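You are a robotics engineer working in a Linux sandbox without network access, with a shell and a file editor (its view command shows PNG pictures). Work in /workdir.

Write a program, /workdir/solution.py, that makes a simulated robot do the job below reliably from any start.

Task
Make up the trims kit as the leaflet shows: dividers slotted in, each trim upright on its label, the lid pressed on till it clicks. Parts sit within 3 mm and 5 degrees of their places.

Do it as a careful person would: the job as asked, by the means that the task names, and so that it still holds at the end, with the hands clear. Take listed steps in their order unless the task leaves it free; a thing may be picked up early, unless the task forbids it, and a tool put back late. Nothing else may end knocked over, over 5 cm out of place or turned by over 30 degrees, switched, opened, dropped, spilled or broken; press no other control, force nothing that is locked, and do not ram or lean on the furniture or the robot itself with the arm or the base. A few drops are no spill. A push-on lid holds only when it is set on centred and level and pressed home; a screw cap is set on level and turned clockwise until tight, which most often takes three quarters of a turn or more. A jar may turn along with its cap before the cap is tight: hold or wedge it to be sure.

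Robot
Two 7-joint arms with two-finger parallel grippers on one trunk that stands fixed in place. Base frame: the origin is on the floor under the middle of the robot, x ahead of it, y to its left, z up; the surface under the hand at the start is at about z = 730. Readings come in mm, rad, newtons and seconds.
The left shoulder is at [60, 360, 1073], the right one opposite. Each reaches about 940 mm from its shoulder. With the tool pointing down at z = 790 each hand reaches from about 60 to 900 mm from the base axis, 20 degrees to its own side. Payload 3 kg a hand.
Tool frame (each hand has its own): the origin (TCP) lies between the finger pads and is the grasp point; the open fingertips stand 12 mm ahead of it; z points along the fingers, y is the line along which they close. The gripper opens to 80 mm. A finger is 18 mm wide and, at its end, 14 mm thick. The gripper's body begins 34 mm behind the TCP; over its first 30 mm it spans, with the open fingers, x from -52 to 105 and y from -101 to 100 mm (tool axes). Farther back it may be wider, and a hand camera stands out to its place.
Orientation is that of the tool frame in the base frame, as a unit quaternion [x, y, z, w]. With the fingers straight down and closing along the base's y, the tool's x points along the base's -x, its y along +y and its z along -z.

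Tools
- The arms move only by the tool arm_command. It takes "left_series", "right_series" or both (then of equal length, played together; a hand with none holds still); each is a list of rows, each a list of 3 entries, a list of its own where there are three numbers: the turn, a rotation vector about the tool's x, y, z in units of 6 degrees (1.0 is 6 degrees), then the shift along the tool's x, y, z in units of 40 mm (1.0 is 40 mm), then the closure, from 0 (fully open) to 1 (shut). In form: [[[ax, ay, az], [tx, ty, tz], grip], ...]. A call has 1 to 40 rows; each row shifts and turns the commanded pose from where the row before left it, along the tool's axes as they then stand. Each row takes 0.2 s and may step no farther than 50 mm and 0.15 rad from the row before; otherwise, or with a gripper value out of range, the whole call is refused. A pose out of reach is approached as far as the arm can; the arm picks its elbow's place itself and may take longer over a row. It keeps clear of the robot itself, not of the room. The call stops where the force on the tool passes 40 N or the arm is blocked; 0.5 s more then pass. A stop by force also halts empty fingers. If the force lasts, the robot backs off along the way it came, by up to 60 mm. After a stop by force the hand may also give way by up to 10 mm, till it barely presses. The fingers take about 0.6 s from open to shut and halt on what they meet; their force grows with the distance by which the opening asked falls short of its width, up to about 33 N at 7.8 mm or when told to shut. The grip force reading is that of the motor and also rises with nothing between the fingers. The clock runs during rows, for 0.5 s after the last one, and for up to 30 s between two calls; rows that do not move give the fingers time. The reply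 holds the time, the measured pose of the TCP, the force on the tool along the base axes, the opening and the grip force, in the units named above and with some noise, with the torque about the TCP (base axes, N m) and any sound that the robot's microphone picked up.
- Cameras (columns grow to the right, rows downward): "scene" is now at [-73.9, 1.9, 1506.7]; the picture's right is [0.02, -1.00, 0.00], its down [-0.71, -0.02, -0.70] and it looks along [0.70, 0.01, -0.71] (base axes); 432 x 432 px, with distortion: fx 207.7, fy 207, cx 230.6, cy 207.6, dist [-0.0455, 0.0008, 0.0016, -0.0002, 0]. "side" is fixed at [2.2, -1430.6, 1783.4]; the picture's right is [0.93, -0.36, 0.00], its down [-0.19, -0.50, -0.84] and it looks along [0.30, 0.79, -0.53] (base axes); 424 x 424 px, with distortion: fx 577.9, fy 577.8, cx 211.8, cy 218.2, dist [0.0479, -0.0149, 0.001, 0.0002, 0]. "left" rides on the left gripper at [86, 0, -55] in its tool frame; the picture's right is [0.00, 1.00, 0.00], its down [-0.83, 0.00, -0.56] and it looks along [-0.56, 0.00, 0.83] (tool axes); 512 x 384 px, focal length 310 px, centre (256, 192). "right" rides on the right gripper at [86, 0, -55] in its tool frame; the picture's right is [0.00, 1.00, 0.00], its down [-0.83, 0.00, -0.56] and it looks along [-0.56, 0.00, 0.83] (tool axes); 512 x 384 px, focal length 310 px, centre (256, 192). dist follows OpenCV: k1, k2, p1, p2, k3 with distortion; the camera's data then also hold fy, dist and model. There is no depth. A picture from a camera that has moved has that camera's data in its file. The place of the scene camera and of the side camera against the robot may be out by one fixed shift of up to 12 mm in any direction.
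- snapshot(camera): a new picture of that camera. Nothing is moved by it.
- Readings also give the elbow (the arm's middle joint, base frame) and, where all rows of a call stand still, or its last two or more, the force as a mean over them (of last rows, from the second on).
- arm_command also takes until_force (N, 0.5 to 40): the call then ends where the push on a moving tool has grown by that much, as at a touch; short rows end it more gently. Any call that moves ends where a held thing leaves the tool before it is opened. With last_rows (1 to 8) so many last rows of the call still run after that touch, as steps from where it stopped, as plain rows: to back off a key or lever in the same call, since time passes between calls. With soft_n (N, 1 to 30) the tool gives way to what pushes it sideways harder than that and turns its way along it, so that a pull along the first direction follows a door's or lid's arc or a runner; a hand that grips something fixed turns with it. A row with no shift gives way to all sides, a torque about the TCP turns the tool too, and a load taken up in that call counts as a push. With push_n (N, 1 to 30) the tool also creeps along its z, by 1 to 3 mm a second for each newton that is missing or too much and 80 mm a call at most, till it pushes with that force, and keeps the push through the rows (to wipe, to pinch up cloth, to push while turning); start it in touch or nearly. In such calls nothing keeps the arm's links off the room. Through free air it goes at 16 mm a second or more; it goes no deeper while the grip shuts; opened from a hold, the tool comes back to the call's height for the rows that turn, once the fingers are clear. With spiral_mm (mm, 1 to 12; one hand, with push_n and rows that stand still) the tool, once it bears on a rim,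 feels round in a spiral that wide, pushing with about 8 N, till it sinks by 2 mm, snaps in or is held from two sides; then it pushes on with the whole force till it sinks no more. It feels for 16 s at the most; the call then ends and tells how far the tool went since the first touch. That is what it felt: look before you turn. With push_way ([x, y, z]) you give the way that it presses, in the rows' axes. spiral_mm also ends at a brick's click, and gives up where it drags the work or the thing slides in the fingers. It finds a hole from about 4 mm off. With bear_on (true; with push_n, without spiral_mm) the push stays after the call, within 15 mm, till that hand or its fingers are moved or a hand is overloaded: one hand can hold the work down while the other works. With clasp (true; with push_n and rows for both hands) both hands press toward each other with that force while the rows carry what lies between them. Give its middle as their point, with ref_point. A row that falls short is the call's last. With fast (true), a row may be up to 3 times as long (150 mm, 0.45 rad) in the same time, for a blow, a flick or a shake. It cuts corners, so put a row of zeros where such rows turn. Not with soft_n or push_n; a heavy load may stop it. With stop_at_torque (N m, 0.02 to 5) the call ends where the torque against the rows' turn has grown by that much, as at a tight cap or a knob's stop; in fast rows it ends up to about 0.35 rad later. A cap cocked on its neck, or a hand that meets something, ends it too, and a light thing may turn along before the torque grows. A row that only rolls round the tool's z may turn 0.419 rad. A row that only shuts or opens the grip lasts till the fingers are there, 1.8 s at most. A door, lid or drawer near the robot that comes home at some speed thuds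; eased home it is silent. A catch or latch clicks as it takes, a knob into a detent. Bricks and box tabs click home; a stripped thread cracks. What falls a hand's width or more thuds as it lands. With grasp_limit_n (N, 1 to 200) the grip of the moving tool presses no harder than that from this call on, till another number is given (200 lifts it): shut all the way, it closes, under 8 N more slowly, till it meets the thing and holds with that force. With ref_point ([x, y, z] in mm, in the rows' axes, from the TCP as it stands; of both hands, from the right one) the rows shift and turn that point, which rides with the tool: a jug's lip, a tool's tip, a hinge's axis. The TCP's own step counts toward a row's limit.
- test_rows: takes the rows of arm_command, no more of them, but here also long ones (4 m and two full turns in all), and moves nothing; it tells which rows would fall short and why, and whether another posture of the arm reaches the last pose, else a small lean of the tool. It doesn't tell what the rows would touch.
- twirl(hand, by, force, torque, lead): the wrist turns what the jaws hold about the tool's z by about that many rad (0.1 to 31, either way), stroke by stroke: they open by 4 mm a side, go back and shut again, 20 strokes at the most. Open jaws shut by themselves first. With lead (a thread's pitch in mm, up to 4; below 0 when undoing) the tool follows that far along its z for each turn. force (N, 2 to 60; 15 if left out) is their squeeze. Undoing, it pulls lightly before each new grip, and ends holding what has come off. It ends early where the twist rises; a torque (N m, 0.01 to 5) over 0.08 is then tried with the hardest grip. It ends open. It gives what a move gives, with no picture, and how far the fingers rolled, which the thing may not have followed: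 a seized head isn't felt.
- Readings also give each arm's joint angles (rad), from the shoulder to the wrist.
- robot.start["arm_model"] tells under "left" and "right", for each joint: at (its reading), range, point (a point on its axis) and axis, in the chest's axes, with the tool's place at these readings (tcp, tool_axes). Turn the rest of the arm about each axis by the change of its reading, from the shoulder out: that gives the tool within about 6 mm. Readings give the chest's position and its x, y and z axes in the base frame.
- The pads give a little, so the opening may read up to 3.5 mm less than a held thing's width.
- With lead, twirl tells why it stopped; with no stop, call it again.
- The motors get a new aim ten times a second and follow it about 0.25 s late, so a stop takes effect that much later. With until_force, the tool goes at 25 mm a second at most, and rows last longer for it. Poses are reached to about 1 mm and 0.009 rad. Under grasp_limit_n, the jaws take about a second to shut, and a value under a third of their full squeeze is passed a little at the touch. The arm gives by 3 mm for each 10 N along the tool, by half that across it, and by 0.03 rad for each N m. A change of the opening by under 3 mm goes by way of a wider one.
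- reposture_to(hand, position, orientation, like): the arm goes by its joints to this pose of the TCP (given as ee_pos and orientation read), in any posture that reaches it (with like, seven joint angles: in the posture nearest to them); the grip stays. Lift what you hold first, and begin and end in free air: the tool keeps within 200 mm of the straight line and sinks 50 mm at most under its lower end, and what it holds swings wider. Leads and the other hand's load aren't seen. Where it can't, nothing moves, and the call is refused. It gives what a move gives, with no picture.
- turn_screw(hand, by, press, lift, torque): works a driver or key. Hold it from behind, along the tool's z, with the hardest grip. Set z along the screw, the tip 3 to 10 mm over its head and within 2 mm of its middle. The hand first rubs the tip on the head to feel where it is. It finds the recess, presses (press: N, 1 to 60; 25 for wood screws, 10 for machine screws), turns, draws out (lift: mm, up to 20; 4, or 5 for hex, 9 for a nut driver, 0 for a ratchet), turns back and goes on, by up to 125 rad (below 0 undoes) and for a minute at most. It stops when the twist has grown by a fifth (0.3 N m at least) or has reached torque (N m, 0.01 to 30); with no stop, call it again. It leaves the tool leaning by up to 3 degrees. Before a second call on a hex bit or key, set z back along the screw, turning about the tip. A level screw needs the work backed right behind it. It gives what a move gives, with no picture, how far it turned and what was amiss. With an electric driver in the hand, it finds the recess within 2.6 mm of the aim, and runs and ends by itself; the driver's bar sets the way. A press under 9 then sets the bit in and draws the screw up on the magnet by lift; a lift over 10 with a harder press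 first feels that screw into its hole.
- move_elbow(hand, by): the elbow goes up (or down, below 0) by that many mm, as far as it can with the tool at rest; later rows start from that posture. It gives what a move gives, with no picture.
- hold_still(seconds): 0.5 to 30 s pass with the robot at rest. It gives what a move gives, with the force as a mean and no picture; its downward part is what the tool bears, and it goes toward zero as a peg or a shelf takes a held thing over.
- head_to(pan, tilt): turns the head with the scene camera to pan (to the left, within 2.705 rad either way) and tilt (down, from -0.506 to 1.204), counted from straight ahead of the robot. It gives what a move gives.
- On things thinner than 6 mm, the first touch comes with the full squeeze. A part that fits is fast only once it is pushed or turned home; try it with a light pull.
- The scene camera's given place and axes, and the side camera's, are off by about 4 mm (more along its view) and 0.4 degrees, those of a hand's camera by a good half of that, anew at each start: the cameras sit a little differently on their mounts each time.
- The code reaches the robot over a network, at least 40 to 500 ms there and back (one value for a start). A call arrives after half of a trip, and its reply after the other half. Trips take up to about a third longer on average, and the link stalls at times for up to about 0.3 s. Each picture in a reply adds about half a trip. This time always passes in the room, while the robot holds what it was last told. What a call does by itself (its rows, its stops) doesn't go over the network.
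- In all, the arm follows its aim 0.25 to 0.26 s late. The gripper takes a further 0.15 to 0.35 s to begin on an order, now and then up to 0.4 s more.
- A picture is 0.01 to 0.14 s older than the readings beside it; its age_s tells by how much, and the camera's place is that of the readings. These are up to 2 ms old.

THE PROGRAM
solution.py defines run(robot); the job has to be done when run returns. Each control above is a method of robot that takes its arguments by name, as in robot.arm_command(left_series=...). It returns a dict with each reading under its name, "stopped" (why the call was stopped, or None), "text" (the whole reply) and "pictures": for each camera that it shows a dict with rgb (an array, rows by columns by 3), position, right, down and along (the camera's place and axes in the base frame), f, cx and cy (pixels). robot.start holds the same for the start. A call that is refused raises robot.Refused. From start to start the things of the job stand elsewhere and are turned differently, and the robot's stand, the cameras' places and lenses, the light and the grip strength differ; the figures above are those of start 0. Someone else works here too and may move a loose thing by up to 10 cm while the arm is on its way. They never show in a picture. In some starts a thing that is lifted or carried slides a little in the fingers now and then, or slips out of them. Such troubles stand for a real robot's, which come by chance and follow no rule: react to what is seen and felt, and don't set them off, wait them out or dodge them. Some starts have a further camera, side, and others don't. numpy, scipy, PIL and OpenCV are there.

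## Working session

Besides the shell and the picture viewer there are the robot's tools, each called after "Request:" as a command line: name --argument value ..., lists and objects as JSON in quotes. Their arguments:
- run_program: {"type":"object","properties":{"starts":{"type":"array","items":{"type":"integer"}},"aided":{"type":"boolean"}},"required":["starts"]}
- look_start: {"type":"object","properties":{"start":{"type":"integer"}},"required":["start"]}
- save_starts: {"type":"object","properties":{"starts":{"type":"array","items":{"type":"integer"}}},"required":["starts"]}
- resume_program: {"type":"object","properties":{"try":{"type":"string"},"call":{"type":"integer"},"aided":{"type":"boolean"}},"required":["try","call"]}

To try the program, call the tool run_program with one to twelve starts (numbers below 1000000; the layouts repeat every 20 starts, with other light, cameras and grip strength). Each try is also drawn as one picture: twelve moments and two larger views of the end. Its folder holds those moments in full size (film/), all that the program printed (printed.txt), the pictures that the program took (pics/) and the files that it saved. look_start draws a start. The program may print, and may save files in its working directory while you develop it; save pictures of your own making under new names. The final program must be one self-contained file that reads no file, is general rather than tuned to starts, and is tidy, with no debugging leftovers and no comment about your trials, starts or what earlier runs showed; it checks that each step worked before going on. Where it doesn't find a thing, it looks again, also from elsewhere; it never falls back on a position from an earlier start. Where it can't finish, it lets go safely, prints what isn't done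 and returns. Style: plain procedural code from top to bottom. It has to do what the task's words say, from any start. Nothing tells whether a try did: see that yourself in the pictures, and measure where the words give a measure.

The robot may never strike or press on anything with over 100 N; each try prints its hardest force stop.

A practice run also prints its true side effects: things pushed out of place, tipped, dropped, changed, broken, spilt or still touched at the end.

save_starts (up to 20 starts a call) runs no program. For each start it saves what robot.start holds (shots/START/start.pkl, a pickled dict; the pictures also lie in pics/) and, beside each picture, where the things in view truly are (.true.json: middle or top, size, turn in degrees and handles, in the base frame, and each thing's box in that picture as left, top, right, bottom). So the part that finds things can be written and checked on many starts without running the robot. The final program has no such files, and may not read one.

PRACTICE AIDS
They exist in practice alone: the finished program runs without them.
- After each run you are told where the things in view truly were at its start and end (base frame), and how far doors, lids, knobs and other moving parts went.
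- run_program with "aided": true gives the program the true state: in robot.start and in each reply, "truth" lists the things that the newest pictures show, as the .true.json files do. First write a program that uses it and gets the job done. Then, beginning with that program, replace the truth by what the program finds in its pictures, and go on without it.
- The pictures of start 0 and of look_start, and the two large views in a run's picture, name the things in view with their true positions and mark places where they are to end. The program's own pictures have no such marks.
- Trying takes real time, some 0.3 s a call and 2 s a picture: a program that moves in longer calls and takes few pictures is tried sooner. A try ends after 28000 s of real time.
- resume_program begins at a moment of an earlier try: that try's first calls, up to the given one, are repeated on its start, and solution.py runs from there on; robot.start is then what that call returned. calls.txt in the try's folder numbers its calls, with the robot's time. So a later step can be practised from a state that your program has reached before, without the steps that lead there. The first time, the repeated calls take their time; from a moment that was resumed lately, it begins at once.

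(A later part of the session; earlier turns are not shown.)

```bash
cd /workdir; cat > tools_list.py <<'E'
import json,glob,pickle
for s in range(20):
    th={}
    for f in sorted(glob.glob(f'shots/{s}/pics/*.true.json')):
        for t in json.load(open(f))['things']:
            th[(t['name'],tuple(t['centre']))]=t
    d=pickle.load(open(f'shots/{s}/start.pkl','rb'))
    print('== start',s,list(d['pictures']),d['left_ee_pos'],d['right_ee_pos'],d['chest position'],d['head pan, tilt'])
    for k in sorted(th):
        t=th[k]; print('  ',t['name'],[int(v) for v in t['centre']],[int(v) for v in t['size']],int(t['yaw']),t['tilt'],t['foot_top_z'], {a:b for a,b in t.items() if a not in('name','centre','size','yaw','tilt','foot_top_z','box')} or '')
E
python3 tools_list.py
```

```text
== start 0 ['scene', 'right', 'left', 'side'] [479.5, 326.8, 1053.3] [491.2, -175.4, 997.7] [0.1, 0.2, 1073.1] [0.021, 0.796]
   elastic roll [588, 302, 753] [34, 34, 30] 144 0 [738.0, 768.0] 
   long divider [558, -305, 758] [242, 3, 40] -90 0 [738.0, 778.0] 
   needle tube [796, 424, 757] [24, 24, 39] -8 0 [738.0, 777.0] 
   orange button pot [457, 45, 748] [34, 34, 36] -124 0 [730.0, 766.0] 
   press stud tin [465, 183, 744] [34, 34, 28] -36 0 [730.0, 758.0] 
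   short divider [591, -245, 758] [130, 3, 40] -90 0 [738.0, 778.0] 
   short divider [621, -365, 758] [130, 3, 40] -90 0 [738.0, 778.0] 
   short divider [651, -245, 758] [130, 3, 40] -90 0 [738.0, 778.0] 
   size label roll [611, 240, 753] [34, 34, 30] -127 0 [738.0, 768.0] 
   small blue spool [527, 153, 749] [28, 28, 38] -122 0 [730.0, 768.0] 
   small pink spool [578, 359, 757] [28, 28, 38] -90 0 [738.0, 776.0] 
   small red spool [424, 357, 749] [28, 28, 38] 51 0 [730.0, 768.0] 
   small white spool [692, 528, 749] [28, 28, 38] -12 0 [730.0, 768.0] 
   trims case [682, 23, 756] [250, 138, 52] -103 0 [730.0, 782.0] 
   trims case lid [751, -305, 752] [255, 143, 28] -90 0 [738.0, 766.0] 
   trims kit parts board [683, -305, 740] [270, 290, 20] -90 0 [730.0, 750.0] 
== start 1 ['scene', 'right', 'left', 'side'] [590.1, 282.6, 1051.3] [582.7, -237.4, 985.0] [-0.1, -0.1, 1073.0] [-0.01, 0.648]
   elastic roll [729, 438, 745] [34, 34, 30] -57 0 [730.0, 760.0] 
   long divider [608, -355, 758] [242, 3, 40] -90 0 [738.0, 778.0] 
   needle tube [813, -42, 749] [24, 24, 39] 152 0 [730.0, 769.0] 
   orange button pot [690, 195, 756] [34, 34, 36] 93 0 [738.0, 774.0] 
   press stud tin [548, -106, 744] [34, 34, 28] 76 0 [730.0, 758.0] 
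   short divider [641, -295, 758] [130, 3, 40] -90 0 [738.0, 778.0] 
   short divider [671, -415, 758] [130, 3, 40] -90 0 [738.0, 778.0] 
   short divider [701, -295, 758] [130, 3, 40] -90 0 [738.0, 778.0] 
   size label roll [793, 96, 745] [34, 34, 30] 112 0 [730.0, 760.0] 
   small blue spool [455, 289, 749] [28, 28, 38] -62 0 [730.0, 768.0] 
   small pink spool [609, 284, 757] [28, 28, 38] -87 0 [738.0, 776.0] 
   small red spool [900, 219, 744] [28, 28, 38] 96 90 [726.0, 761.0] 
   small white spool [477, -11, 749] [28, 28, 38] 143 0 [730.0, 768.0] 
   trims case [678, -40, 756] [250, 138, 52] -90 0 [730.0, 782.0] 
   trims case lid [801, -355, 752] [255, 143, 28] -90 0 [738.0, 766.0] 
   trims kit parts board [733, -355, 740] [270, 290, 20] -90 0 [730.0, 750.0] 
== start 2 ['scene', 'right', 'left', 'side'] [547.6, 5.0, 1001.2] [518.8, -434.8, 1081.8] [-0.1, 0.0, 1072.9] [-0.319, 1.038]
   elastic roll [472, 51, 745] [34, 34, 30] 22 0 [730.0, 760.0] 
   long divider [608, -505, 758] [242, 3, 40] -90 0 [738.0, 778.0] 
   needle tube [557, 31, 741] [24, 24, 39] -91 88 [724.0, 759.0] 
   orange button pot [760, 190, 756] [34, 34, 36] 170 0 [738.0, 774.0] 
   press stud tin [508, -115, 744] [34, 34, 28] 104 0 [730.0, 758.0] 
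   short divider [641, -445, 758] [130, 3, 40] -90 0 [738.0, 778.0] 
   short divider [671, -565, 758] [130, 3, 40] -90 0 [738.0, 778.0] 
   short divider [701, -445, 758] [130, 3, 40] -90 0 [738.0, 778.0] 
   size label roll [782, -4, 753] [34, 34, 30] -179 0 [738.0, 768.0] 
   small blue spool [866, 171, 757] [28, 28, 38] -63 0 [738.0, 776.0] 
   small pink spool [628, 159, 757] [28, 28, 38] -90 0 [738.0, 776.0] 
   small red spool [568, -51, 749] [28, 28, 38] 7 0 [730.0, 768.0] 
   small white spool [824, 95, 757] [28, 28, 38] -92 0 [738.0, 776.0] 
   trims case [693, -205, 756] [250, 138, 52] 22 0 [730.0, 782.0] 
   trims case lid [879, -567, 752] [255, 143, 28] -6 3 [730.0, 774.0] 
   trims kit parts board [733, 125, 734] [270, 290, 8] -90 0 [730.0, 738.0] 
== start 3 ['scene', 'right', 'left', 'side'] [639.1, 245.9, 1055.1] [556.6, -282.2, 1085.9] [-0.2, 0.0, 1073.1] [0.047, 0.901]
   elastic roll [897, 249, 745] [34, 34, 30] -47 0 [730.0, 760.0] 
   long divider [608, -355, 758] [242, 3, 40] -90 0 [738.0, 778.0] 
   needle tube [768, 182, 757] [24, 24, 39] 168 0 [738.0, 777.0] 
   orange button pot [495, 172, 748] [34, 34, 36] -166 0 [730.0, 766.0] 
   press stud tin [563, 94, 744] [34, 34, 28] 115 0 [730.0, 758.0] 
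   purple button pot [703, 377, 756] [34, 34, 36] -90 0 [738.0, 774.0] 
   short divider [641, -295, 758] [130, 3, 40] -90 0 [738.0, 778.0] 
   short divider [671, -415, 758] [130, 3, 40] -90 0 [738.0, 778.0] 
   short divider [701, -295, 758] [130, 3, 40] -90 0 [738.0, 778.0] 
   size label roll [618, 461, 745] [34, 34, 30] 63 0 [730.0, 760.0] 
   small blue spool [804, 77, 749] [28, 28, 38] -90 0 [730.0, 768.0] 
   small pink spool [628, 309, 757] [28, 28, 38] -90 0 [738.0, 776.0] 
   small red spool [440, 338, 749] [28, 28, 38] -109 0 [730.0, 768.0] 
   small white spool [821, 293, 757] [28, 28, 38] -7 0 [738.0, 776.0] 
   trims case [711, -88, 756] [250, 138, 52] -174 0 [730.0, 782.0] 
   trims case lid [801, -355, 752] [255, 143, 28] -90 0 [738.0, 766.0] 
== start 4 ['scene', 'right', 'left', 'side'] [408.7, 39.0, 1076.4] [460.4, -340.0, 1030.9] [0.0, 0.1, 1072.9] [-0.164, 0.97]
   elastic roll [493, -108, 745] [34, 34, 30] 132 0 [730.0, 760.0] 
   long divider [558, -505, 758] [242, 3, 40] -90 0 [738.0, 778.0] 
   needle tube [653, 46, 757] [24, 24, 39] -11 0 [738.0, 777.0] 
   orange button pot [481, 165, 748] [34, 34, 36] 110 0 [730.0, 766.0] 
   press stud tin [507, 300, 744] [34, 34, 28] 132 0 [730.0, 758.0] 
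   short divider [591, -445, 758] [130, 3, 40] -90 0 [738.0, 778.0] 
   short divider [621, -565, 758] [130, 3, 40] -90 0 [738.0, 778.0] 
   short divider [651, -445, 758] [130, 3, 40] -90 0 [738.0, 778.0] 
   size label roll [464, 33, 745] [34, 34, 30] -121 0 [730.0, 760.0] 
   small blue spool [725, 188, 757] [28, 28, 38] -105 0 [738.0, 776.0] 
   small pink spool [578, 159, 757] [28, 28, 38] -90 0 [738.0, 776.0] 
   small red spool [788, 18, 757] [28, 28, 38] -179 0 [738.0, 776.0] 
   small white spool [746, 14, 757] [28, 28, 38] -90 0 [738.0, 776.0] 
   trims case [481, -253, 756] [250, 138, 52] 4 0 [730.0, 782.0] 
   trims case lid [751, -505, 752] [255, 143, 28] -90 0 [738.0, 766.0] 
   trims kit parts board [683, -505, 740] [270, 290, 20] -90 0 [730.0, 750.0] 
== start 5 ['scene', 'right', 'left', 'side'] [406.2, 58.8, 1054.7] [500.5, -315.1, 1060.7] [0.1, -0.1, 1072.7] [-0.129, 0.833]
   elastic roll [850, -210, 745] [34, 34, 30] -42 0 [730.0, 760.0] 
   long divider [658, -505, 758] [242, 3, 40] -90 0 [738.0, 778.0] 
   needle tube [615, -217, 749] [24, 24, 39] 122 0 [730.0, 769.0] 
   orange button pot [661, -24, 752] [34, 34, 36] -26 19 [728.0, 776.0] 
   press stud tin [675, 334, 744] [34, 34, 28] -87 0 [730.0, 758.0] 
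   short divider [691, -445, 758] [130, 3, 40] -90 0 [738.0, 778.0] 
   short divider [721, -565, 758] [130, 3, 40] -90 0 [738.0, 778.0] 
   short divider [751, -445, 758] [130, 3, 40] -90 0 [738.0, 778.0] 
   size label roll [587, 185, 745] [34, 34, 30] 82 0 [730.0, 760.0] 
   small blue spool [800, 106, 757] [28, 28, 38] -8 0 [738.0, 776.0] 
   small pink spool [678, 159, 757] [28, 28, 38] -90 0 [738.0, 776.0] 
   small red spool [491, 48, 749] [28, 28, 38] 89 0 [730.0, 768.0] 
   small white spool [869, -146, 749] [28, 28, 38] -54 0 [730.0, 768.0] 
   trims case [727, -210, 756] [250, 138, 52] -90 0 [730.0, 782.0] 
   trims case lid [851, -505, 752] [255, 143, 28] -90 0 [738.0, 766.0] 
== start 6 ['scene', 'right', 'left', 'side'] [588.2, 335.2, 1029.2] [545.8, -236.4, 1007.6] [-0.0, -0.1, 1072.8] [0.007, 0.965]
   elastic roll [526, 285, 750] [34, 34, 30] -20 19 [728.0, 771.0] 
   long divider [558, -405, 758] [242, 3, 40] -90 0 [738.0, 778.0] 
   needle tube [481, 33, 749] [24, 24, 39] 2 0 [730.0, 769.0] 
   orange button pot [733, 375, 752] [34, 34, 36] 86 19 [729.0, 775.0] 
   press stud tin [764, 104, 752] [34, 34, 28] 135 0 [738.0, 766.0] 
   purple button pot [653, 327, 756] [34, 34, 36] -90 0 [738.0, 774.0] 
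   short divider [591, -345, 758] [130, 3, 40] -90 0 [738.0, 778.0] 
   short divider [621, -465, 758] [130, 3, 40] -90 0 [738.0, 778.0] 
   short divider [651, -345, 758] [130, 3, 40] -90 0 [738.0, 778.0] 
   size label roll [821, 195, 753] [34, 34, 30] -67 0 [738.0, 768.0] 
   small blue spool [421, 124, 749] [28, 28, 38] 103 0 [730.0, 768.0] 
   small pink spool [578, 259, 757] [28, 28, 38] -90 0 [738.0, 776.0] 
   small red spool [601, 422, 749] [28, 28, 38] 109 0 [730.0, 768.0] 
   small white spool [450, 228, 749] [28, 28, 38] 79 0 [730.0, 768.0] 
   trims case [428, -88, 756] [250, 138, 52] -10 0 [730.0, 782.0] 
   trims case lid [817, -437, 752] [255, 143, 28] -20 0 [738.0, 766.0] 
== start 7 ['scene', 'right', 'left', 'side'] [557.3, 318.2, 1042.3] [637.2, -240.0, 1002.6] [0.0, -0.2, 1073.0] [-0.056, 0.895]
   elastic roll [552, 182, 753] [34, 34, 30] 102 0 [738.0, 768.0] 
   long divider [558, -405, 758] [242, 3, 40] -90 0 [738.0, 778.0] 
   needle tube [501, -94, 749] [24, 24, 39] -67 0 [730.0, 769.0] 
   orange button pot [431, 125, 748] [34, 34, 36] 1 0 [730.0, 766.0] 
   press stud tin [623, 258, 752] [34, 34, 28] -94 0 [738.0, 766.0] 
   purple button pot [653, 327, 756] [34, 34, 36] -90 0 [738.0, 774.0] 
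   short divider [591, -345, 758] [130, 3, 40] -90 0 [738.0, 778.0] 
   short divider [621, -465, 758] [130, 3, 40] -90 0 [738.0, 778.0] 
   short divider [651, -345, 758] [130, 3, 40] -90 0 [738.0, 778.0] 
   size label roll [444, -194, 745] [34, 34, 30] 40 0 [730.0, 760.0] 
   small blue spool [741, 134, 757] [28, 28, 38] -171 0 [738.0, 776.0] 
   small pink spool [578, 259, 757] [28, 28, 38] -90 0 [738.0, 776.0] 
   small red spool [489, 393, 749] [28, 28, 38] -19 0 [730.0, 768.0] 
   small white spool [564, 47, 744] [28, 28, 38] 7 90 [724.0, 763.0] 
   trims case [643, -93, 756] [250, 138, 52] -82 0 [730.0, 782.0] 
   trims case lid [751, -405, 752] [255, 143, 28] -90 0 [738.0, 766.0] 
== start 8 ['scene', 'right', 'left', 'side'] [619.2, 212.4, 1067.0] [501.4, -312.8, 1084.8] [0.1, 0.0, 1072.9] [-0.183, 0.862]
   elastic roll [428, 327, 745] [34, 34, 30] 52 0 [730.0, 760.0] 
   long divider [558, -455, 758] [242, 3, 40] -90 0 [738.0, 778.0] 
   needle tube [737, 355, 749] [24, 24, 39] -150 0 [730.0, 769.0] 
   orange button pot [771, 178, 756] [34, 34, 36] 65 0 [738.0, 774.0] 
   press stud tin [479, -127, 744] [34, 34, 28] -55 0 [730.0, 758.0] 
   purple button pot [637, 273, 756] [34, 34, 36] -90 0 [738.0, 774.0] 
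   short divider [591, -395, 758] [130, 3, 40] -90 0 [738.0, 778.0] 
   short divider [621, -515, 758] [130, 3, 40] -90 0 [738.0, 778.0] 
   short divider [651, -395, 758] [130, 3, 40] -90 0 [738.0, 778.0] 
   size label roll [785, -196, 745] [34, 34, 30] -34 0 [730.0, 760.0] 
   small blue spool [749, 116, 757] [28, 28, 38] -76 0 [738.0, 776.0] 
   small pink spool [562, 206, 757] [28, 28, 38] -90 0 [738.0, 776.0] 
   small red spool [548, 128, 757] [28, 28, 38] 157 0 [738.0, 776.0] 
   small white spool [450, -36, 749] [28, 28, 38] -66 0 [730.0, 768.0] 
   trims case [638, -134, 756] [250, 138, 52] -94 0 [730.0, 782.0] 
   trims case lid [751, -455, 752] [255, 143, 28] -90 0 [738.0, 766.0] 
== start 9 ['scene', 'right', 'left', 'side'] [600.5, 336.1, 1074.3] [524.2, -145.6, 1061.1] [0.1, -0.0, 1073.0] [0.134, 0.684]
   elastic roll [674, 431, 753] [34, 34, 30] -179 0 [738.0, 768.0] 
   long divider [608, -255, 758] [242, 3, 40] -90 0 [738.0, 778.0] 
   needle tube [828, 333, 757] [24, 24, 39] -12 0 [738.0, 777.0] 
   orange button pot [488, 557, 748] [34, 34, 36] 85 0 [730.0, 766.0] 
   press stud tin [591, 209, 744] [34, 34, 28] -54 0 [730.0, 758.0] 
   purple button pot [703, 477, 756] [34, 34, 36] -90 0 [738.0, 774.0] 
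   short divider [641, -195, 758] [130, 3, 40] -90 0 [738.0, 778.0] 
   short divider [671, -315, 758] [130, 3, 40] -90 0 [738.0, 778.0] 
   short divider [701, -195, 758] [130, 3, 40] -90 0 [738.0, 778.0] 
   size label roll [792, 467, 753] [34, 34, 30] 64 0 [738.0, 768.0] 
   small blue spool [771, 247, 757] [28, 28, 38] -146 0 [738.0, 776.0] 
   small pink spool [628, 409, 757] [28, 28, 38] -90 0 [738.0, 776.0] 
   small red spool [734, 176, 749] [28, 28, 38] 164 0 [730.0, 768.0] 
   small white spool [519, 183, 749] [28, 28, 38] -47 0 [730.0, 768.0] 
   trims case [604, 42, 756] [250, 138, 52] 166 0 [730.0, 782.0] 
   trims case lid [855, -305, 750] [255, 143, 28] 83 3 [730.0, 770.0] 
== start 10 ['scene', 'right', 'left', 'side'] [516.6, 291.6, 1060.6] [525.0, -110.2, 1069.4] [0.1, -0.0, 1073.0] [0.058, 0.852]
   elastic roll [749, 267, 753] [34, 34, 30] 113 0 [738.0, 768.0] 
   long divider [558, -305, 758] [242, 3, 40] -90 0 [738.0, 778.0] 
   needle tube [471, 402, 749] [24, 24, 39] 39 0 [730.0, 769.0] 
   orange button pot [417, 234, 748] [34, 34, 36] 89 0 [730.0, 766.0] 
   press stud tin [592, 239, 752] [34, 34, 28] -122 0 [738.0, 766.0] 
   purple button pot [653, 427, 756] [34, 34, 36] -90 0 [738.0, 774.0] 
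   short divider [591, -245, 758] [130, 3, 40] -90 0 [738.0, 778.0] 
   short divider [621, -365, 758] [130, 3, 40] -90 0 [738.0, 778.0] 
   short divider [651, -245, 758] [130, 3, 40] -90 0 [738.0, 778.0] 
   size label roll [715, -87, 745] [34, 34, 30] 164 0 [730.0, 760.0] 
   small blue spool [785, 327, 757] [28, 28, 38] -16 0 [738.0, 776.0] 
   small pink spool [578, 359, 757] [28, 28, 38] -90 0 [738.0, 776.0] 
   small red spool [779, 395, 757] [28, 28, 38] -101 0 [738.0, 776.0] 
   small white spool [580, 512, 749] [28, 28, 38] -173 0 [730.0, 768.0] 
   trims case [531, 1, 756] [250, 138, 52] -19 0 [730.0, 782.0] 
   trims case lid [794, -430, 749] [255, 143, 28] -107 3 [730.0, 769.0] 
== start 11 ['scene', 'right', 'left', 'side'] [610.0, 192.3, 1043.1] [615.2, -333.0, 1043.4] [0.0, -0.2, 1073.1] [-0.18, 0.958]
   elastic roll [814, 180, 753] [34, 34, 30] -78 0 [738.0, 768.0] 
   long divider [558, -505, 758] [242, 3, 40] -90 0 [738.0, 778.0] 
   needle tube [612, 99, 757] [24, 24, 39] 32 0 [738.0, 777.0] 
   orange button pot [779, -155, 748] [34, 34, 36] -12 0 [730.0, 766.0] 
   press stud tin [780, 49, 752] [34, 34, 28] -85 0 [738.0, 766.0] 
   purple button pot [653, 227, 756] [34, 34, 36] -90 0 [738.0, 774.0] 
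   short divider [591, -445, 758] [130, 3, 40] -90 0 [738.0, 778.0] 
   short divider [621, -565, 758] [130, 3, 40] -90 0 [738.0, 778.0] 
   short divider [651, -445, 758] [130, 3, 40] -90 0 [738.0, 778.0] 
   size label roll [463, -37, 745] [34, 34, 30] 102 0 [730.0, 760.0] 
   small blue spool [470, 40, 749] [28, 28, 38] 118 0 [730.0, 768.0] 
   small pink spool [578, 159, 757] [28, 28, 38] -90 0 [738.0, 776.0] 
   small red spool [620, 304, 749] [28, 28, 38] -118 0 [730.0, 768.0] 
   small white spool [517, 306, 749] [28, 28, 38] 8 0 [730.0, 768.0] 
   trims case [489, -190, 756] [250, 138, 52] -22 0 [730.0, 782.0] 
   trims case lid [751, -505, 752] [255, 143, 28] -90 0 [738.0, 766.0] 
== start 12 ['scene', 'right', 'left', 'side'] [597.8, 233.0, 1019.8] [580.7, -313.0, 1005.3] [0.0, 0.0, 1073.2] [-0.101, 0.993]
   elastic roll [840, -4, 745] [34, 34, 30] -83 0 [730.0, 760.0] 
   long divider [608, -455, 758] [242, 3, 40] -90 0 [738.0, 778.0] 
   needle tube [594, -45, 749] [24, 24, 39] -177 0 [730.0, 769.0] 
   orange button pot [570, 356, 748] [34, 34, 36] 4 0 [730.0, 766.0] 
   press stud tin [863, 208, 752] [34, 34, 28] 128 0 [738.0, 766.0] 
   purple button pot [703, 277, 756] [34, 34, 36] -90 0 [738.0, 774.0] 
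   short divider [641, -395, 758] [130, 3, 40] -90 0 [738.0, 778.0] 
   short divider [671, -515, 758] [130, 3, 40] -90 0 [738.0, 778.0] 
   short divider [701, -395, 758] [130, 3, 40] -90 0 [738.0, 778.0] 
   size label roll [459, 53, 745] [34, 34, 30] -141 0 [730.0, 760.0] 
   small blue spool [705, 122, 757] [28, 28, 38] -46 0 [738.0, 776.0] 
   small pink spool [628, 209, 757] [28, 28, 38] -90 0 [738.0, 776.0] 
   small red spool [519, 82, 749] [28, 28, 38] -18 0 [730.0, 768.0] 
   small white spool [468, 194, 749] [28, 28, 38] 76 0 [730.0, 768.0] 
   trims case [714, -157, 756] [250, 138, 52] 79 0 [730.0, 782.0] 
   trims case lid [801, -455, 752] [255, 143, 28] -90 0 [738.0, 766.0] 
== start 13 ['scene', 'right', 'left', 'side'] [471.8, 431.3, 981.3] [559.7, -134.8, 999.8] [-0.1, 0.1, 1073.1] [0.035, 0.747]
   elastic roll [739, 426, 753] [34, 34, 30] -167 0 [738.0, 768.0] 
   long divider [558, -305, 758] [242, 3, 40] -90 0 [738.0, 778.0] 
   needle tube [696, 309, 757] [24, 24, 39] -73 0 [738.0, 777.0] 
   orange button pot [483, 192, 748] [34, 34, 36] -82 0 [730.0, 766.0] 
   press stud tin [451, 289, 744] [34, 34, 28] -167 0 [730.0, 758.0] 
   purple button pot [653, 427, 756] [34, 34, 36] -90 0 [738.0, 774.0] 
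   short divider [591, -245, 758] [130, 3, 40] -90 0 [738.0, 778.0] 
   short divider [621, -365, 758] [130, 3, 40] -90 0 [738.0, 778.0] 
   short divider [651, -245, 758] [130, 3, 40] -90 0 [738.0, 778.0] 
   size label roll [472, 132, 745] [34, 34, 30] -20 0 [730.0, 760.0] 
   small blue spool [365, 233, 749] [28, 28, 38] 165 0 [730.0, 768.0] 
   small pink spool [578, 359, 757] [28, 28, 38] -90 0 [738.0, 776.0] 
   small red spool [644, 564, 749] [28, 28, 38] -135 0 [730.0, 768.0] 
   small white spool [724, 147, 744] [28, 28, 38] -14 90 [726.0, 761.0] 
   trims case [658, 11, 756] [250, 138, 52] -38 0 [730.0, 782.0] 
   trims case lid [814, -372, 750] [255, 143, 28] -159 3 [730.0, 770.0] 
== start 14 ['scene', 'right', 'left', 'side'] [470.6, 254.7, 1077.6] [504.1, -125.9, 1031.0] [-0.1, -0.0, 1073.3] [0.033, 0.962]
   elastic roll [453, 259, 745] [34, 34, 30] -11 0 [730.0, 760.0] 
   long divider [612, -295, 758] [242, 3, 40] -90 0 [738.0, 778.0] 
   needle tube [590, 572, 749] [24, 24, 39] -3 0 [730.0, 769.0] 
   orange button pot [398, 298, 748] [34, 34, 36] 91 0 [730.0, 766.0] 
   press stud tin [716, 312, 752] [34, 34, 28] -14 0 [738.0, 766.0] 
   short divider [646, -235, 758] [130, 3, 40] -90 0 [738.0, 778.0] 
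   short divider [675, -355, 758] [130, 3, 40] -90 0 [738.0, 778.0] 
   short divider [706, -236, 758] [130, 3, 40] -90 0 [738.0, 778.0] 
   size label roll [497, 33, 745] [34, 34, 30] -41 0 [730.0, 760.0] 
   small blue spool [807, 362, 757] [28, 28, 38] -55 0 [738.0, 776.0] 
   small pink spool [628, 409, 757] [28, 28, 38] -90 0 [738.0, 776.0] 
   small red spool [521, 204, 749] [28, 28, 38] -125 0 [730.0, 768.0] 
   small white spool [877, 304, 757] [28, 28, 38] 137 0 [738.0, 776.0] 
   trims case [724, 82, 756] [250, 138, 52] 37 0 [730.0, 782.0] 
   trims case lid [805, -297, 752] [255, 143, 28] -90 0 [738.0, 766.0] 
   trims kit parts board [737, -296, 740] [270, 290, 20] -90 0 [730.0, 750.0] 
== start 15 ['scene', 'right', 'left', 'side'] [634.7, 147.3, 1064.6] [540.1, -288.3, 1006.3] [-0.1, 0.0, 1073.0] [-0.19, 0.878]
   elastic roll [519, 152, 745] [34, 34, 30] 97 0 [730.0, 760.0] 
   long divider [558, -355, 758] [242, 3, 40] -90 0 [738.0, 778.0] 
   needle tube [666, -123, 749] [24, 24, 39] 95 0 [730.0, 769.0] 
   orange button pot [773, -81, 748] [34, 34, 36] -18 0 [730.0, 766.0] 
   press stud tin [726, -174, 744] [34, 34, 28] -2 0 [730.0, 758.0] 
   short divider [591, -295, 758] [130, 3, 40] -90 0 [738.0, 778.0] 
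   short divider [621, -415, 758] [130, 3, 40] -90 0 [738.0, 778.0] 
   short divider [651, -295, 758] [130, 3, 40] -90 0 [738.0, 778.0] 
   size label roll [785, 75, 745] [34, 34, 30] -62 0 [730.0, 760.0] 
   small blue spool [795, -20, 749] [28, 28, 38] 134 0 [730.0, 768.0] 
   small pink spool [578, 309, 757] [28, 28, 38] -90 0 [738.0, 776.0] 
   small red spool [565, 223, 757] [28, 28, 38] 145 0 [738.0, 776.0] 
   small white spool [471, 232, 749] [28, 28, 38] 25 0 [730.0, 768.0] 
   trims case [458, -80, 756] [250, 138, 52] 22 0 [730.0, 782.0] 
   trims case lid [775, -413, 752] [255, 143, 28] 100 3 [730.0, 773.0] 
   trims kit parts board [683, -355, 740] [270, 290, 20] -90 0 [730.0, 750.0] 
== start 16 ['scene', 'right', 'left', 'side'] [584.6, 181.6, 1001.8] [485.8, -205.0, 1018.9] [-0.1, -0.1, 1073.0] [0.063, 1.021]
   elastic roll [444, 203, 745] [34, 34, 30] -68 0 [730.0, 760.0] 
   long divider [558, -305, 758] [242, 3, 40] -90 0 [738.0, 778.0] 
   needle tube [804, 379, 757] [24, 24, 39] -123 0 [738.0, 777.0] 
   orange button pot [724, 210, 756] [34, 34, 36] 179 0 [738.0, 774.0] 
   press stud tin [744, -65, 744] [34, 34, 28] 58 0 [730.0, 758.0] 
   short divider [591, -245, 758] [130, 3, 40] -90 0 [738.0, 778.0] 
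   short divider [621, -365, 758] [130, 3, 40] -90 0 [738.0, 778.0] 
   short divider [651, -245, 758] [130, 3, 40] -90 0 [738.0, 778.0] 
   size label roll [835, 275, 751] [34, 34, 30] -107 28 [728.0, 775.0] 
   small blue spool [466, 303, 749] [28, 28, 38] -22 0 [730.0, 768.0] 
   small pink spool [578, 359, 757] [28, 28, 38] -90 0 [738.0, 776.0] 
   small red spool [663, 236, 757] [28, 28, 38] 111 0 [738.0, 776.0] 
   small white spool [428, 496, 749] [28, 28, 38] -86 0 [730.0, 768.0] 
   trims case [486, -6, 756] [250, 138, 52] 160 0 [730.0, 782.0] 
   trims case lid [751, -305, 752] [255, 143, 28] -90 0 [738.0, 766.0] 
   trims kit parts board [683, 325, 734] [270, 290, 8] -90 0 [730.0, 738.0] 
== start 17 ['scene', 'right', 'left', 'side'] [549.4, 203.8, 1021.5] [479.8, -225.1, 1052.5] [-0.1, -0.1, 1073.0] [-0.154, 0.918]
   elastic roll [477, 172, 745] [34, 34, 30] -72 0 [730.0, 760.0] 
   long divider [558, -405, 758] [242, 3, 40] -90 0 [738.0, 778.0] 
   needle tube [792, -10, 749] [24, 24, 39] -26 0 [730.0, 769.0] 
   orange button pot [754, 116, 756] [34, 34, 36] 112 0 [738.0, 774.0] 
   press stud tin [793, 207, 752] [34, 34, 28] 163 0 [738.0, 766.0] 
   short divider [591, -345, 758] [130, 3, 40] -90 0 [738.0, 778.0] 
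   short divider [621, -465, 758] [130, 3, 40] -90 0 [738.0, 778.0] 
   short divider [651, -345, 758] [130, 3, 40] -90 0 [738.0, 778.0] 
   size label roll [431, 110, 745] [34, 34, 30] -69 0 [730.0, 760.0] 
   small blue spool [767, 314, 757] [28, 28, 38] -157 0 [738.0, 776.0] 
   small pink spool [570, 289, 757] [28, 28, 38] -93 0 [738.0, 776.0] 
   small red spool [464, 283, 749] [28, 28, 38] -121 0 [730.0, 768.0] 
   small white spool [501, 57, 749] [28, 28, 38] -127 0 [730.0, 768.0] 
   trims case [636, -81, 756] [250, 138, 52] -91 0 [730.0, 782.0] 
   trims case lid [800, -472, 750] [255, 143, 28] 79 3 [730.0, 770.0] 
   trims kit parts board [673, 250, 734] [270, 290, 8] -93 0 [730.0, 738.0] 
== start 18 ['scene', 'right', 'left', 'side'] [486.1, 324.5, 981.8] [575.8, -208.9, 1004.6] [0.0, -0.1, 1073.0] [0.136, 0.609]
   elastic roll [687, 248, 753] [34, 34, 30] 113 0 [738.0, 768.0] 
   long divider [608, -255, 758] [242, 3, 40] -90 0 [738.0, 778.0] 
   needle tube [616, 202, 749] [24, 24, 39] -126 0 [730.0, 769.0] 
   orange button pot [805, 462, 756] [34, 34, 36] 72 0 [738.0, 774.0] 
   press stud tin [575, -13, 744] [34, 34, 28] -54 0 [730.0, 758.0] 
   short divider [641, -195, 758] [130, 3, 40] -90 0 [738.0, 778.0] 
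   short divider [671, -315, 758] [130, 3, 40] -90 0 [738.0, 778.0] 
   short divider [701, -195, 758] [130, 3, 40] -90 0 [738.0, 778.0] 
   size label roll [816, 82, 745] [34, 34, 30] -145 0 [730.0, 760.0] 
   small blue spool [518, 298, 749] [28, 28, 38] 33 0 [730.0, 768.0] 
   small pink spool [628, 409, 757] [28, 28, 38] -90 0 [738.0, 776.0] 
   small red spool [600, 352, 757] [28, 28, 38] -6 0 [738.0, 776.0] 
   small white spool [843, 399, 757] [28, 28, 38] -129 0 [738.0, 776.0] 
   trims case [691, 41, 756] [250, 138, 52] -90 0 [730.0, 782.0] 
   trims case lid [856, -304, 752] [255, 143, 28] -171 0 [738.0, 766.0] 
   trims kit parts board [733, -255, 740] [270, 290, 20] -90 0 [730.0, 750.0] 
== start 19 ['scene', 'right', 'left', 'side'] [596.2, 170.9, 1059.1] [515.0, -290.3, 1006.3] [-0.1, 0.1, 1073.1] [-0.208, 0.955]
   elastic roll [847, 277, 753] [34, 34, 30] 113 0 [738.0, 768.0] 
   long divider [608, -455, 758] [242, 3, 40] -90 0 [738.0, 778.0] 
   needle tube [524, 108, 749] [24, 24, 39] -113 0 [730.0, 769.0] 
   orange button pot [670, 123, 756] [34, 34, 36] 137 0 [738.0, 774.0] 
   press stud tin [505, 48, 744] [34, 34, 28] 143 0 [730.0, 758.0] 
   purple button pot [703, 277, 756] [34, 34, 36] -90 0 [738.0, 774.0] 
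   short divider [641, -395, 758] [130, 3, 40] -90 0 [738.0, 778.0] 
   short divider [671, -515, 758] [130, 3, 40] -90 0 [738.0, 778.0] 
   short divider [701, -395, 758] [130, 3, 40] -90 0 [738.0, 778.0] 
   size label roll [485, 167, 745] [34, 34, 30] -132 0 [730.0, 760.0] 
   small blue spool [848, 156, 757] [28, 28, 38] 35 0 [738.0, 776.0] 
   small pink spool [628, 209, 757] [28, 28, 38] -90 0 [738.0, 776.0] 
   small red spool [809, -2, 744] [28, 28, 38] 10 90 [726.0, 761.0] 
   small white spool [797, 283, 757] [28, 28, 38] 87 0 [738.0, 776.0] 
   trims case [751, -152, 756] [250, 138, 52] -117 0 [730.0, 782.0] 
   trims case lid [801, -455, 752] [255, 143, 28] -90 0 [738.0, 766.0] 
```

```bash
cd /workdir; mkdir -p v; cat > mont.py <<'E'
import sys,cv2,numpy as np
def mont(files,out,cols,scale=1.0):
    ims=[cv2.imread(f) for f in files]
    ims=[cv2.resize(i,None,fx=scale,fy=scale,interpolation=cv2.INTER_CUBIC) for i in ims]
    h=max(i.shape[0] for i in ims); w=max(i.shape[1] for i in ims)
    rows=(len(ims)+cols-1)//cols
    M=np.zeros((rows*h,cols*w,3),np.uint8)
    for k,i in enumerate(ims):
        M[(k//cols)*h:(k//cols)*h+i.shape[0],(k%cols)*w:(k%cols)*w+i.shape[1]]=i
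    cv2.imwrite(out,M)
if __name__=='__main__':
    mont(sys.argv[4:],sys.argv[1],int(sys.argv[2]),float(sys.argv[3]))
E
python3 mont.py v/a.png 4 1 shots/{0,1,2,3,4,5}/pics/000_{right,left}.png
python3 mont.py v/b.png 2 2 shots/0/pics/000_{scene,side}.png
```

```text
(no output)
```

View /workdir/v/a.png

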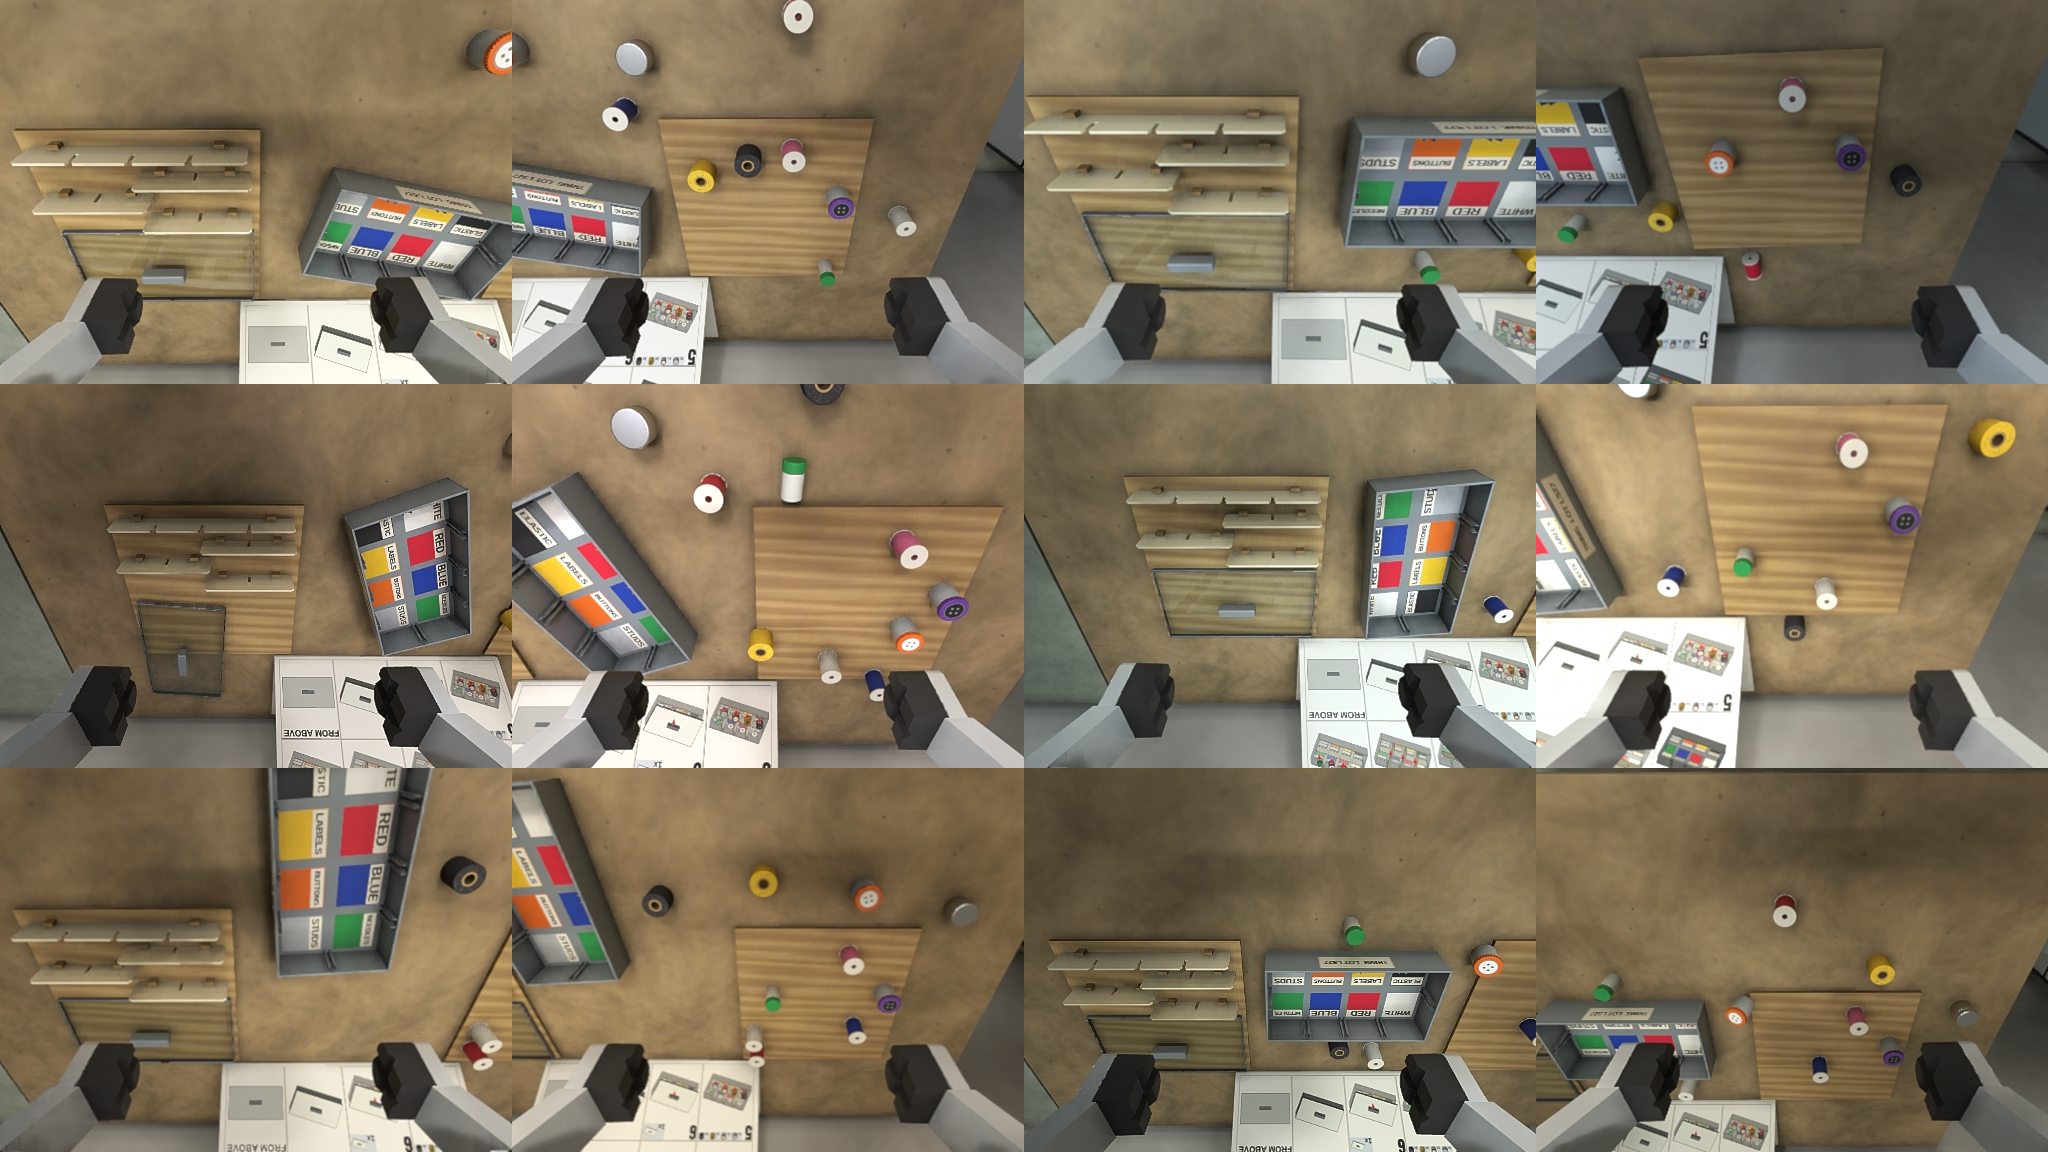

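View /workdir/v/b.png

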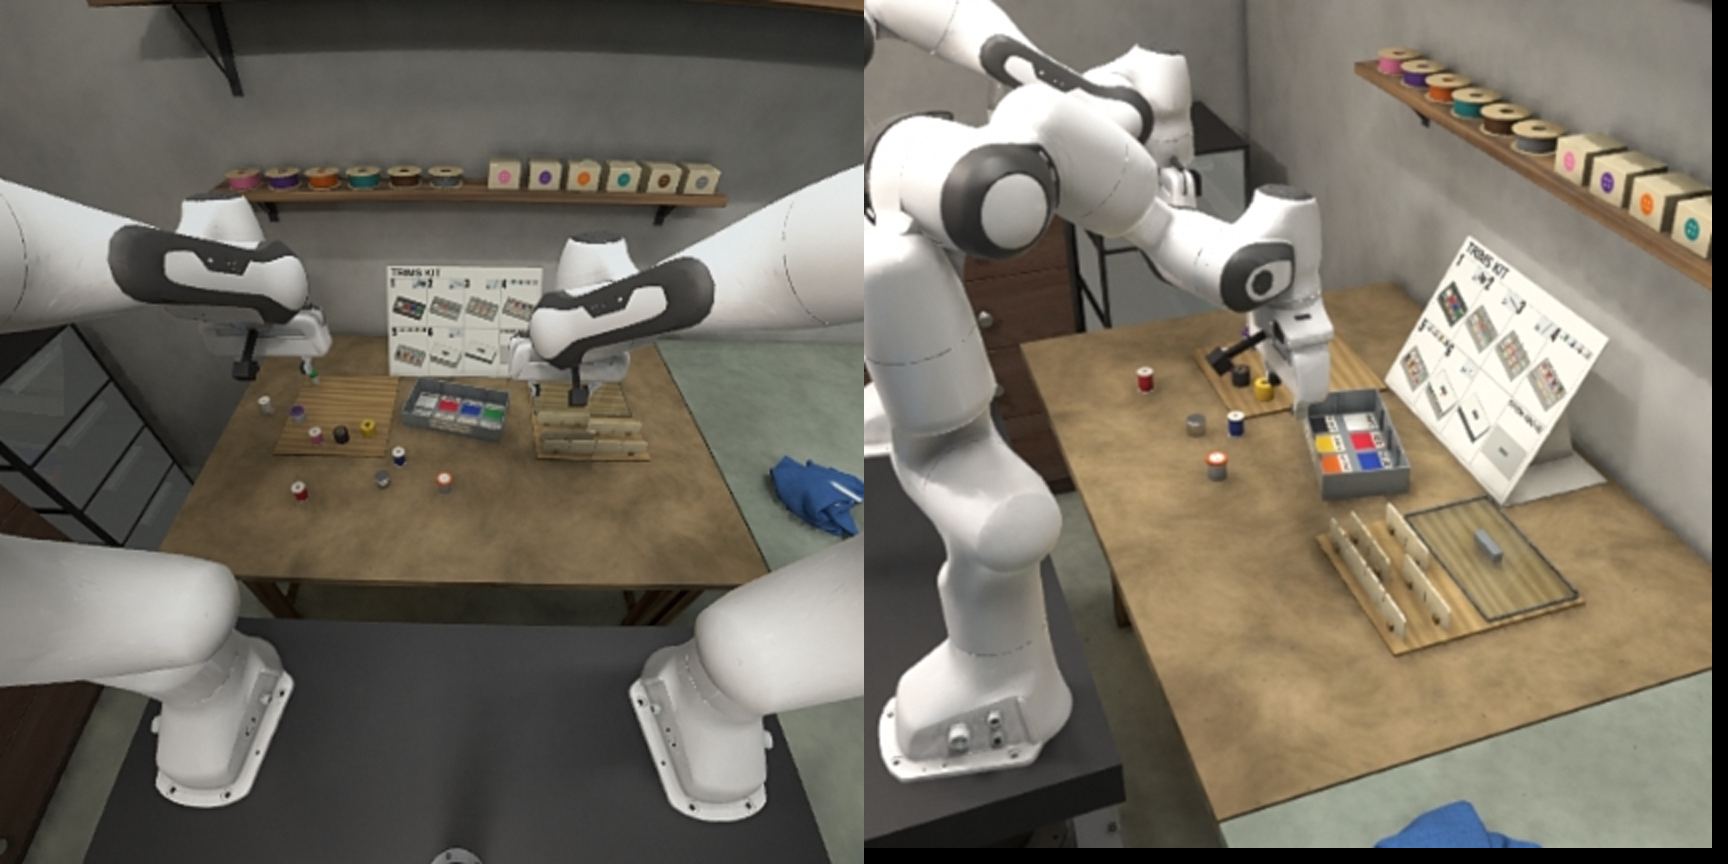

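```bash
cd /workdir; python3 mont.py v/a.png 4 1 shots/{6,7,8,9,10,11,12,13}/pics/000_{right,left}.png
python3 mont.py v/b.png 4 1 shots/{14,15,16,17,18,19}/pics/000_{right,left}.png
```

```text
(no output)
```

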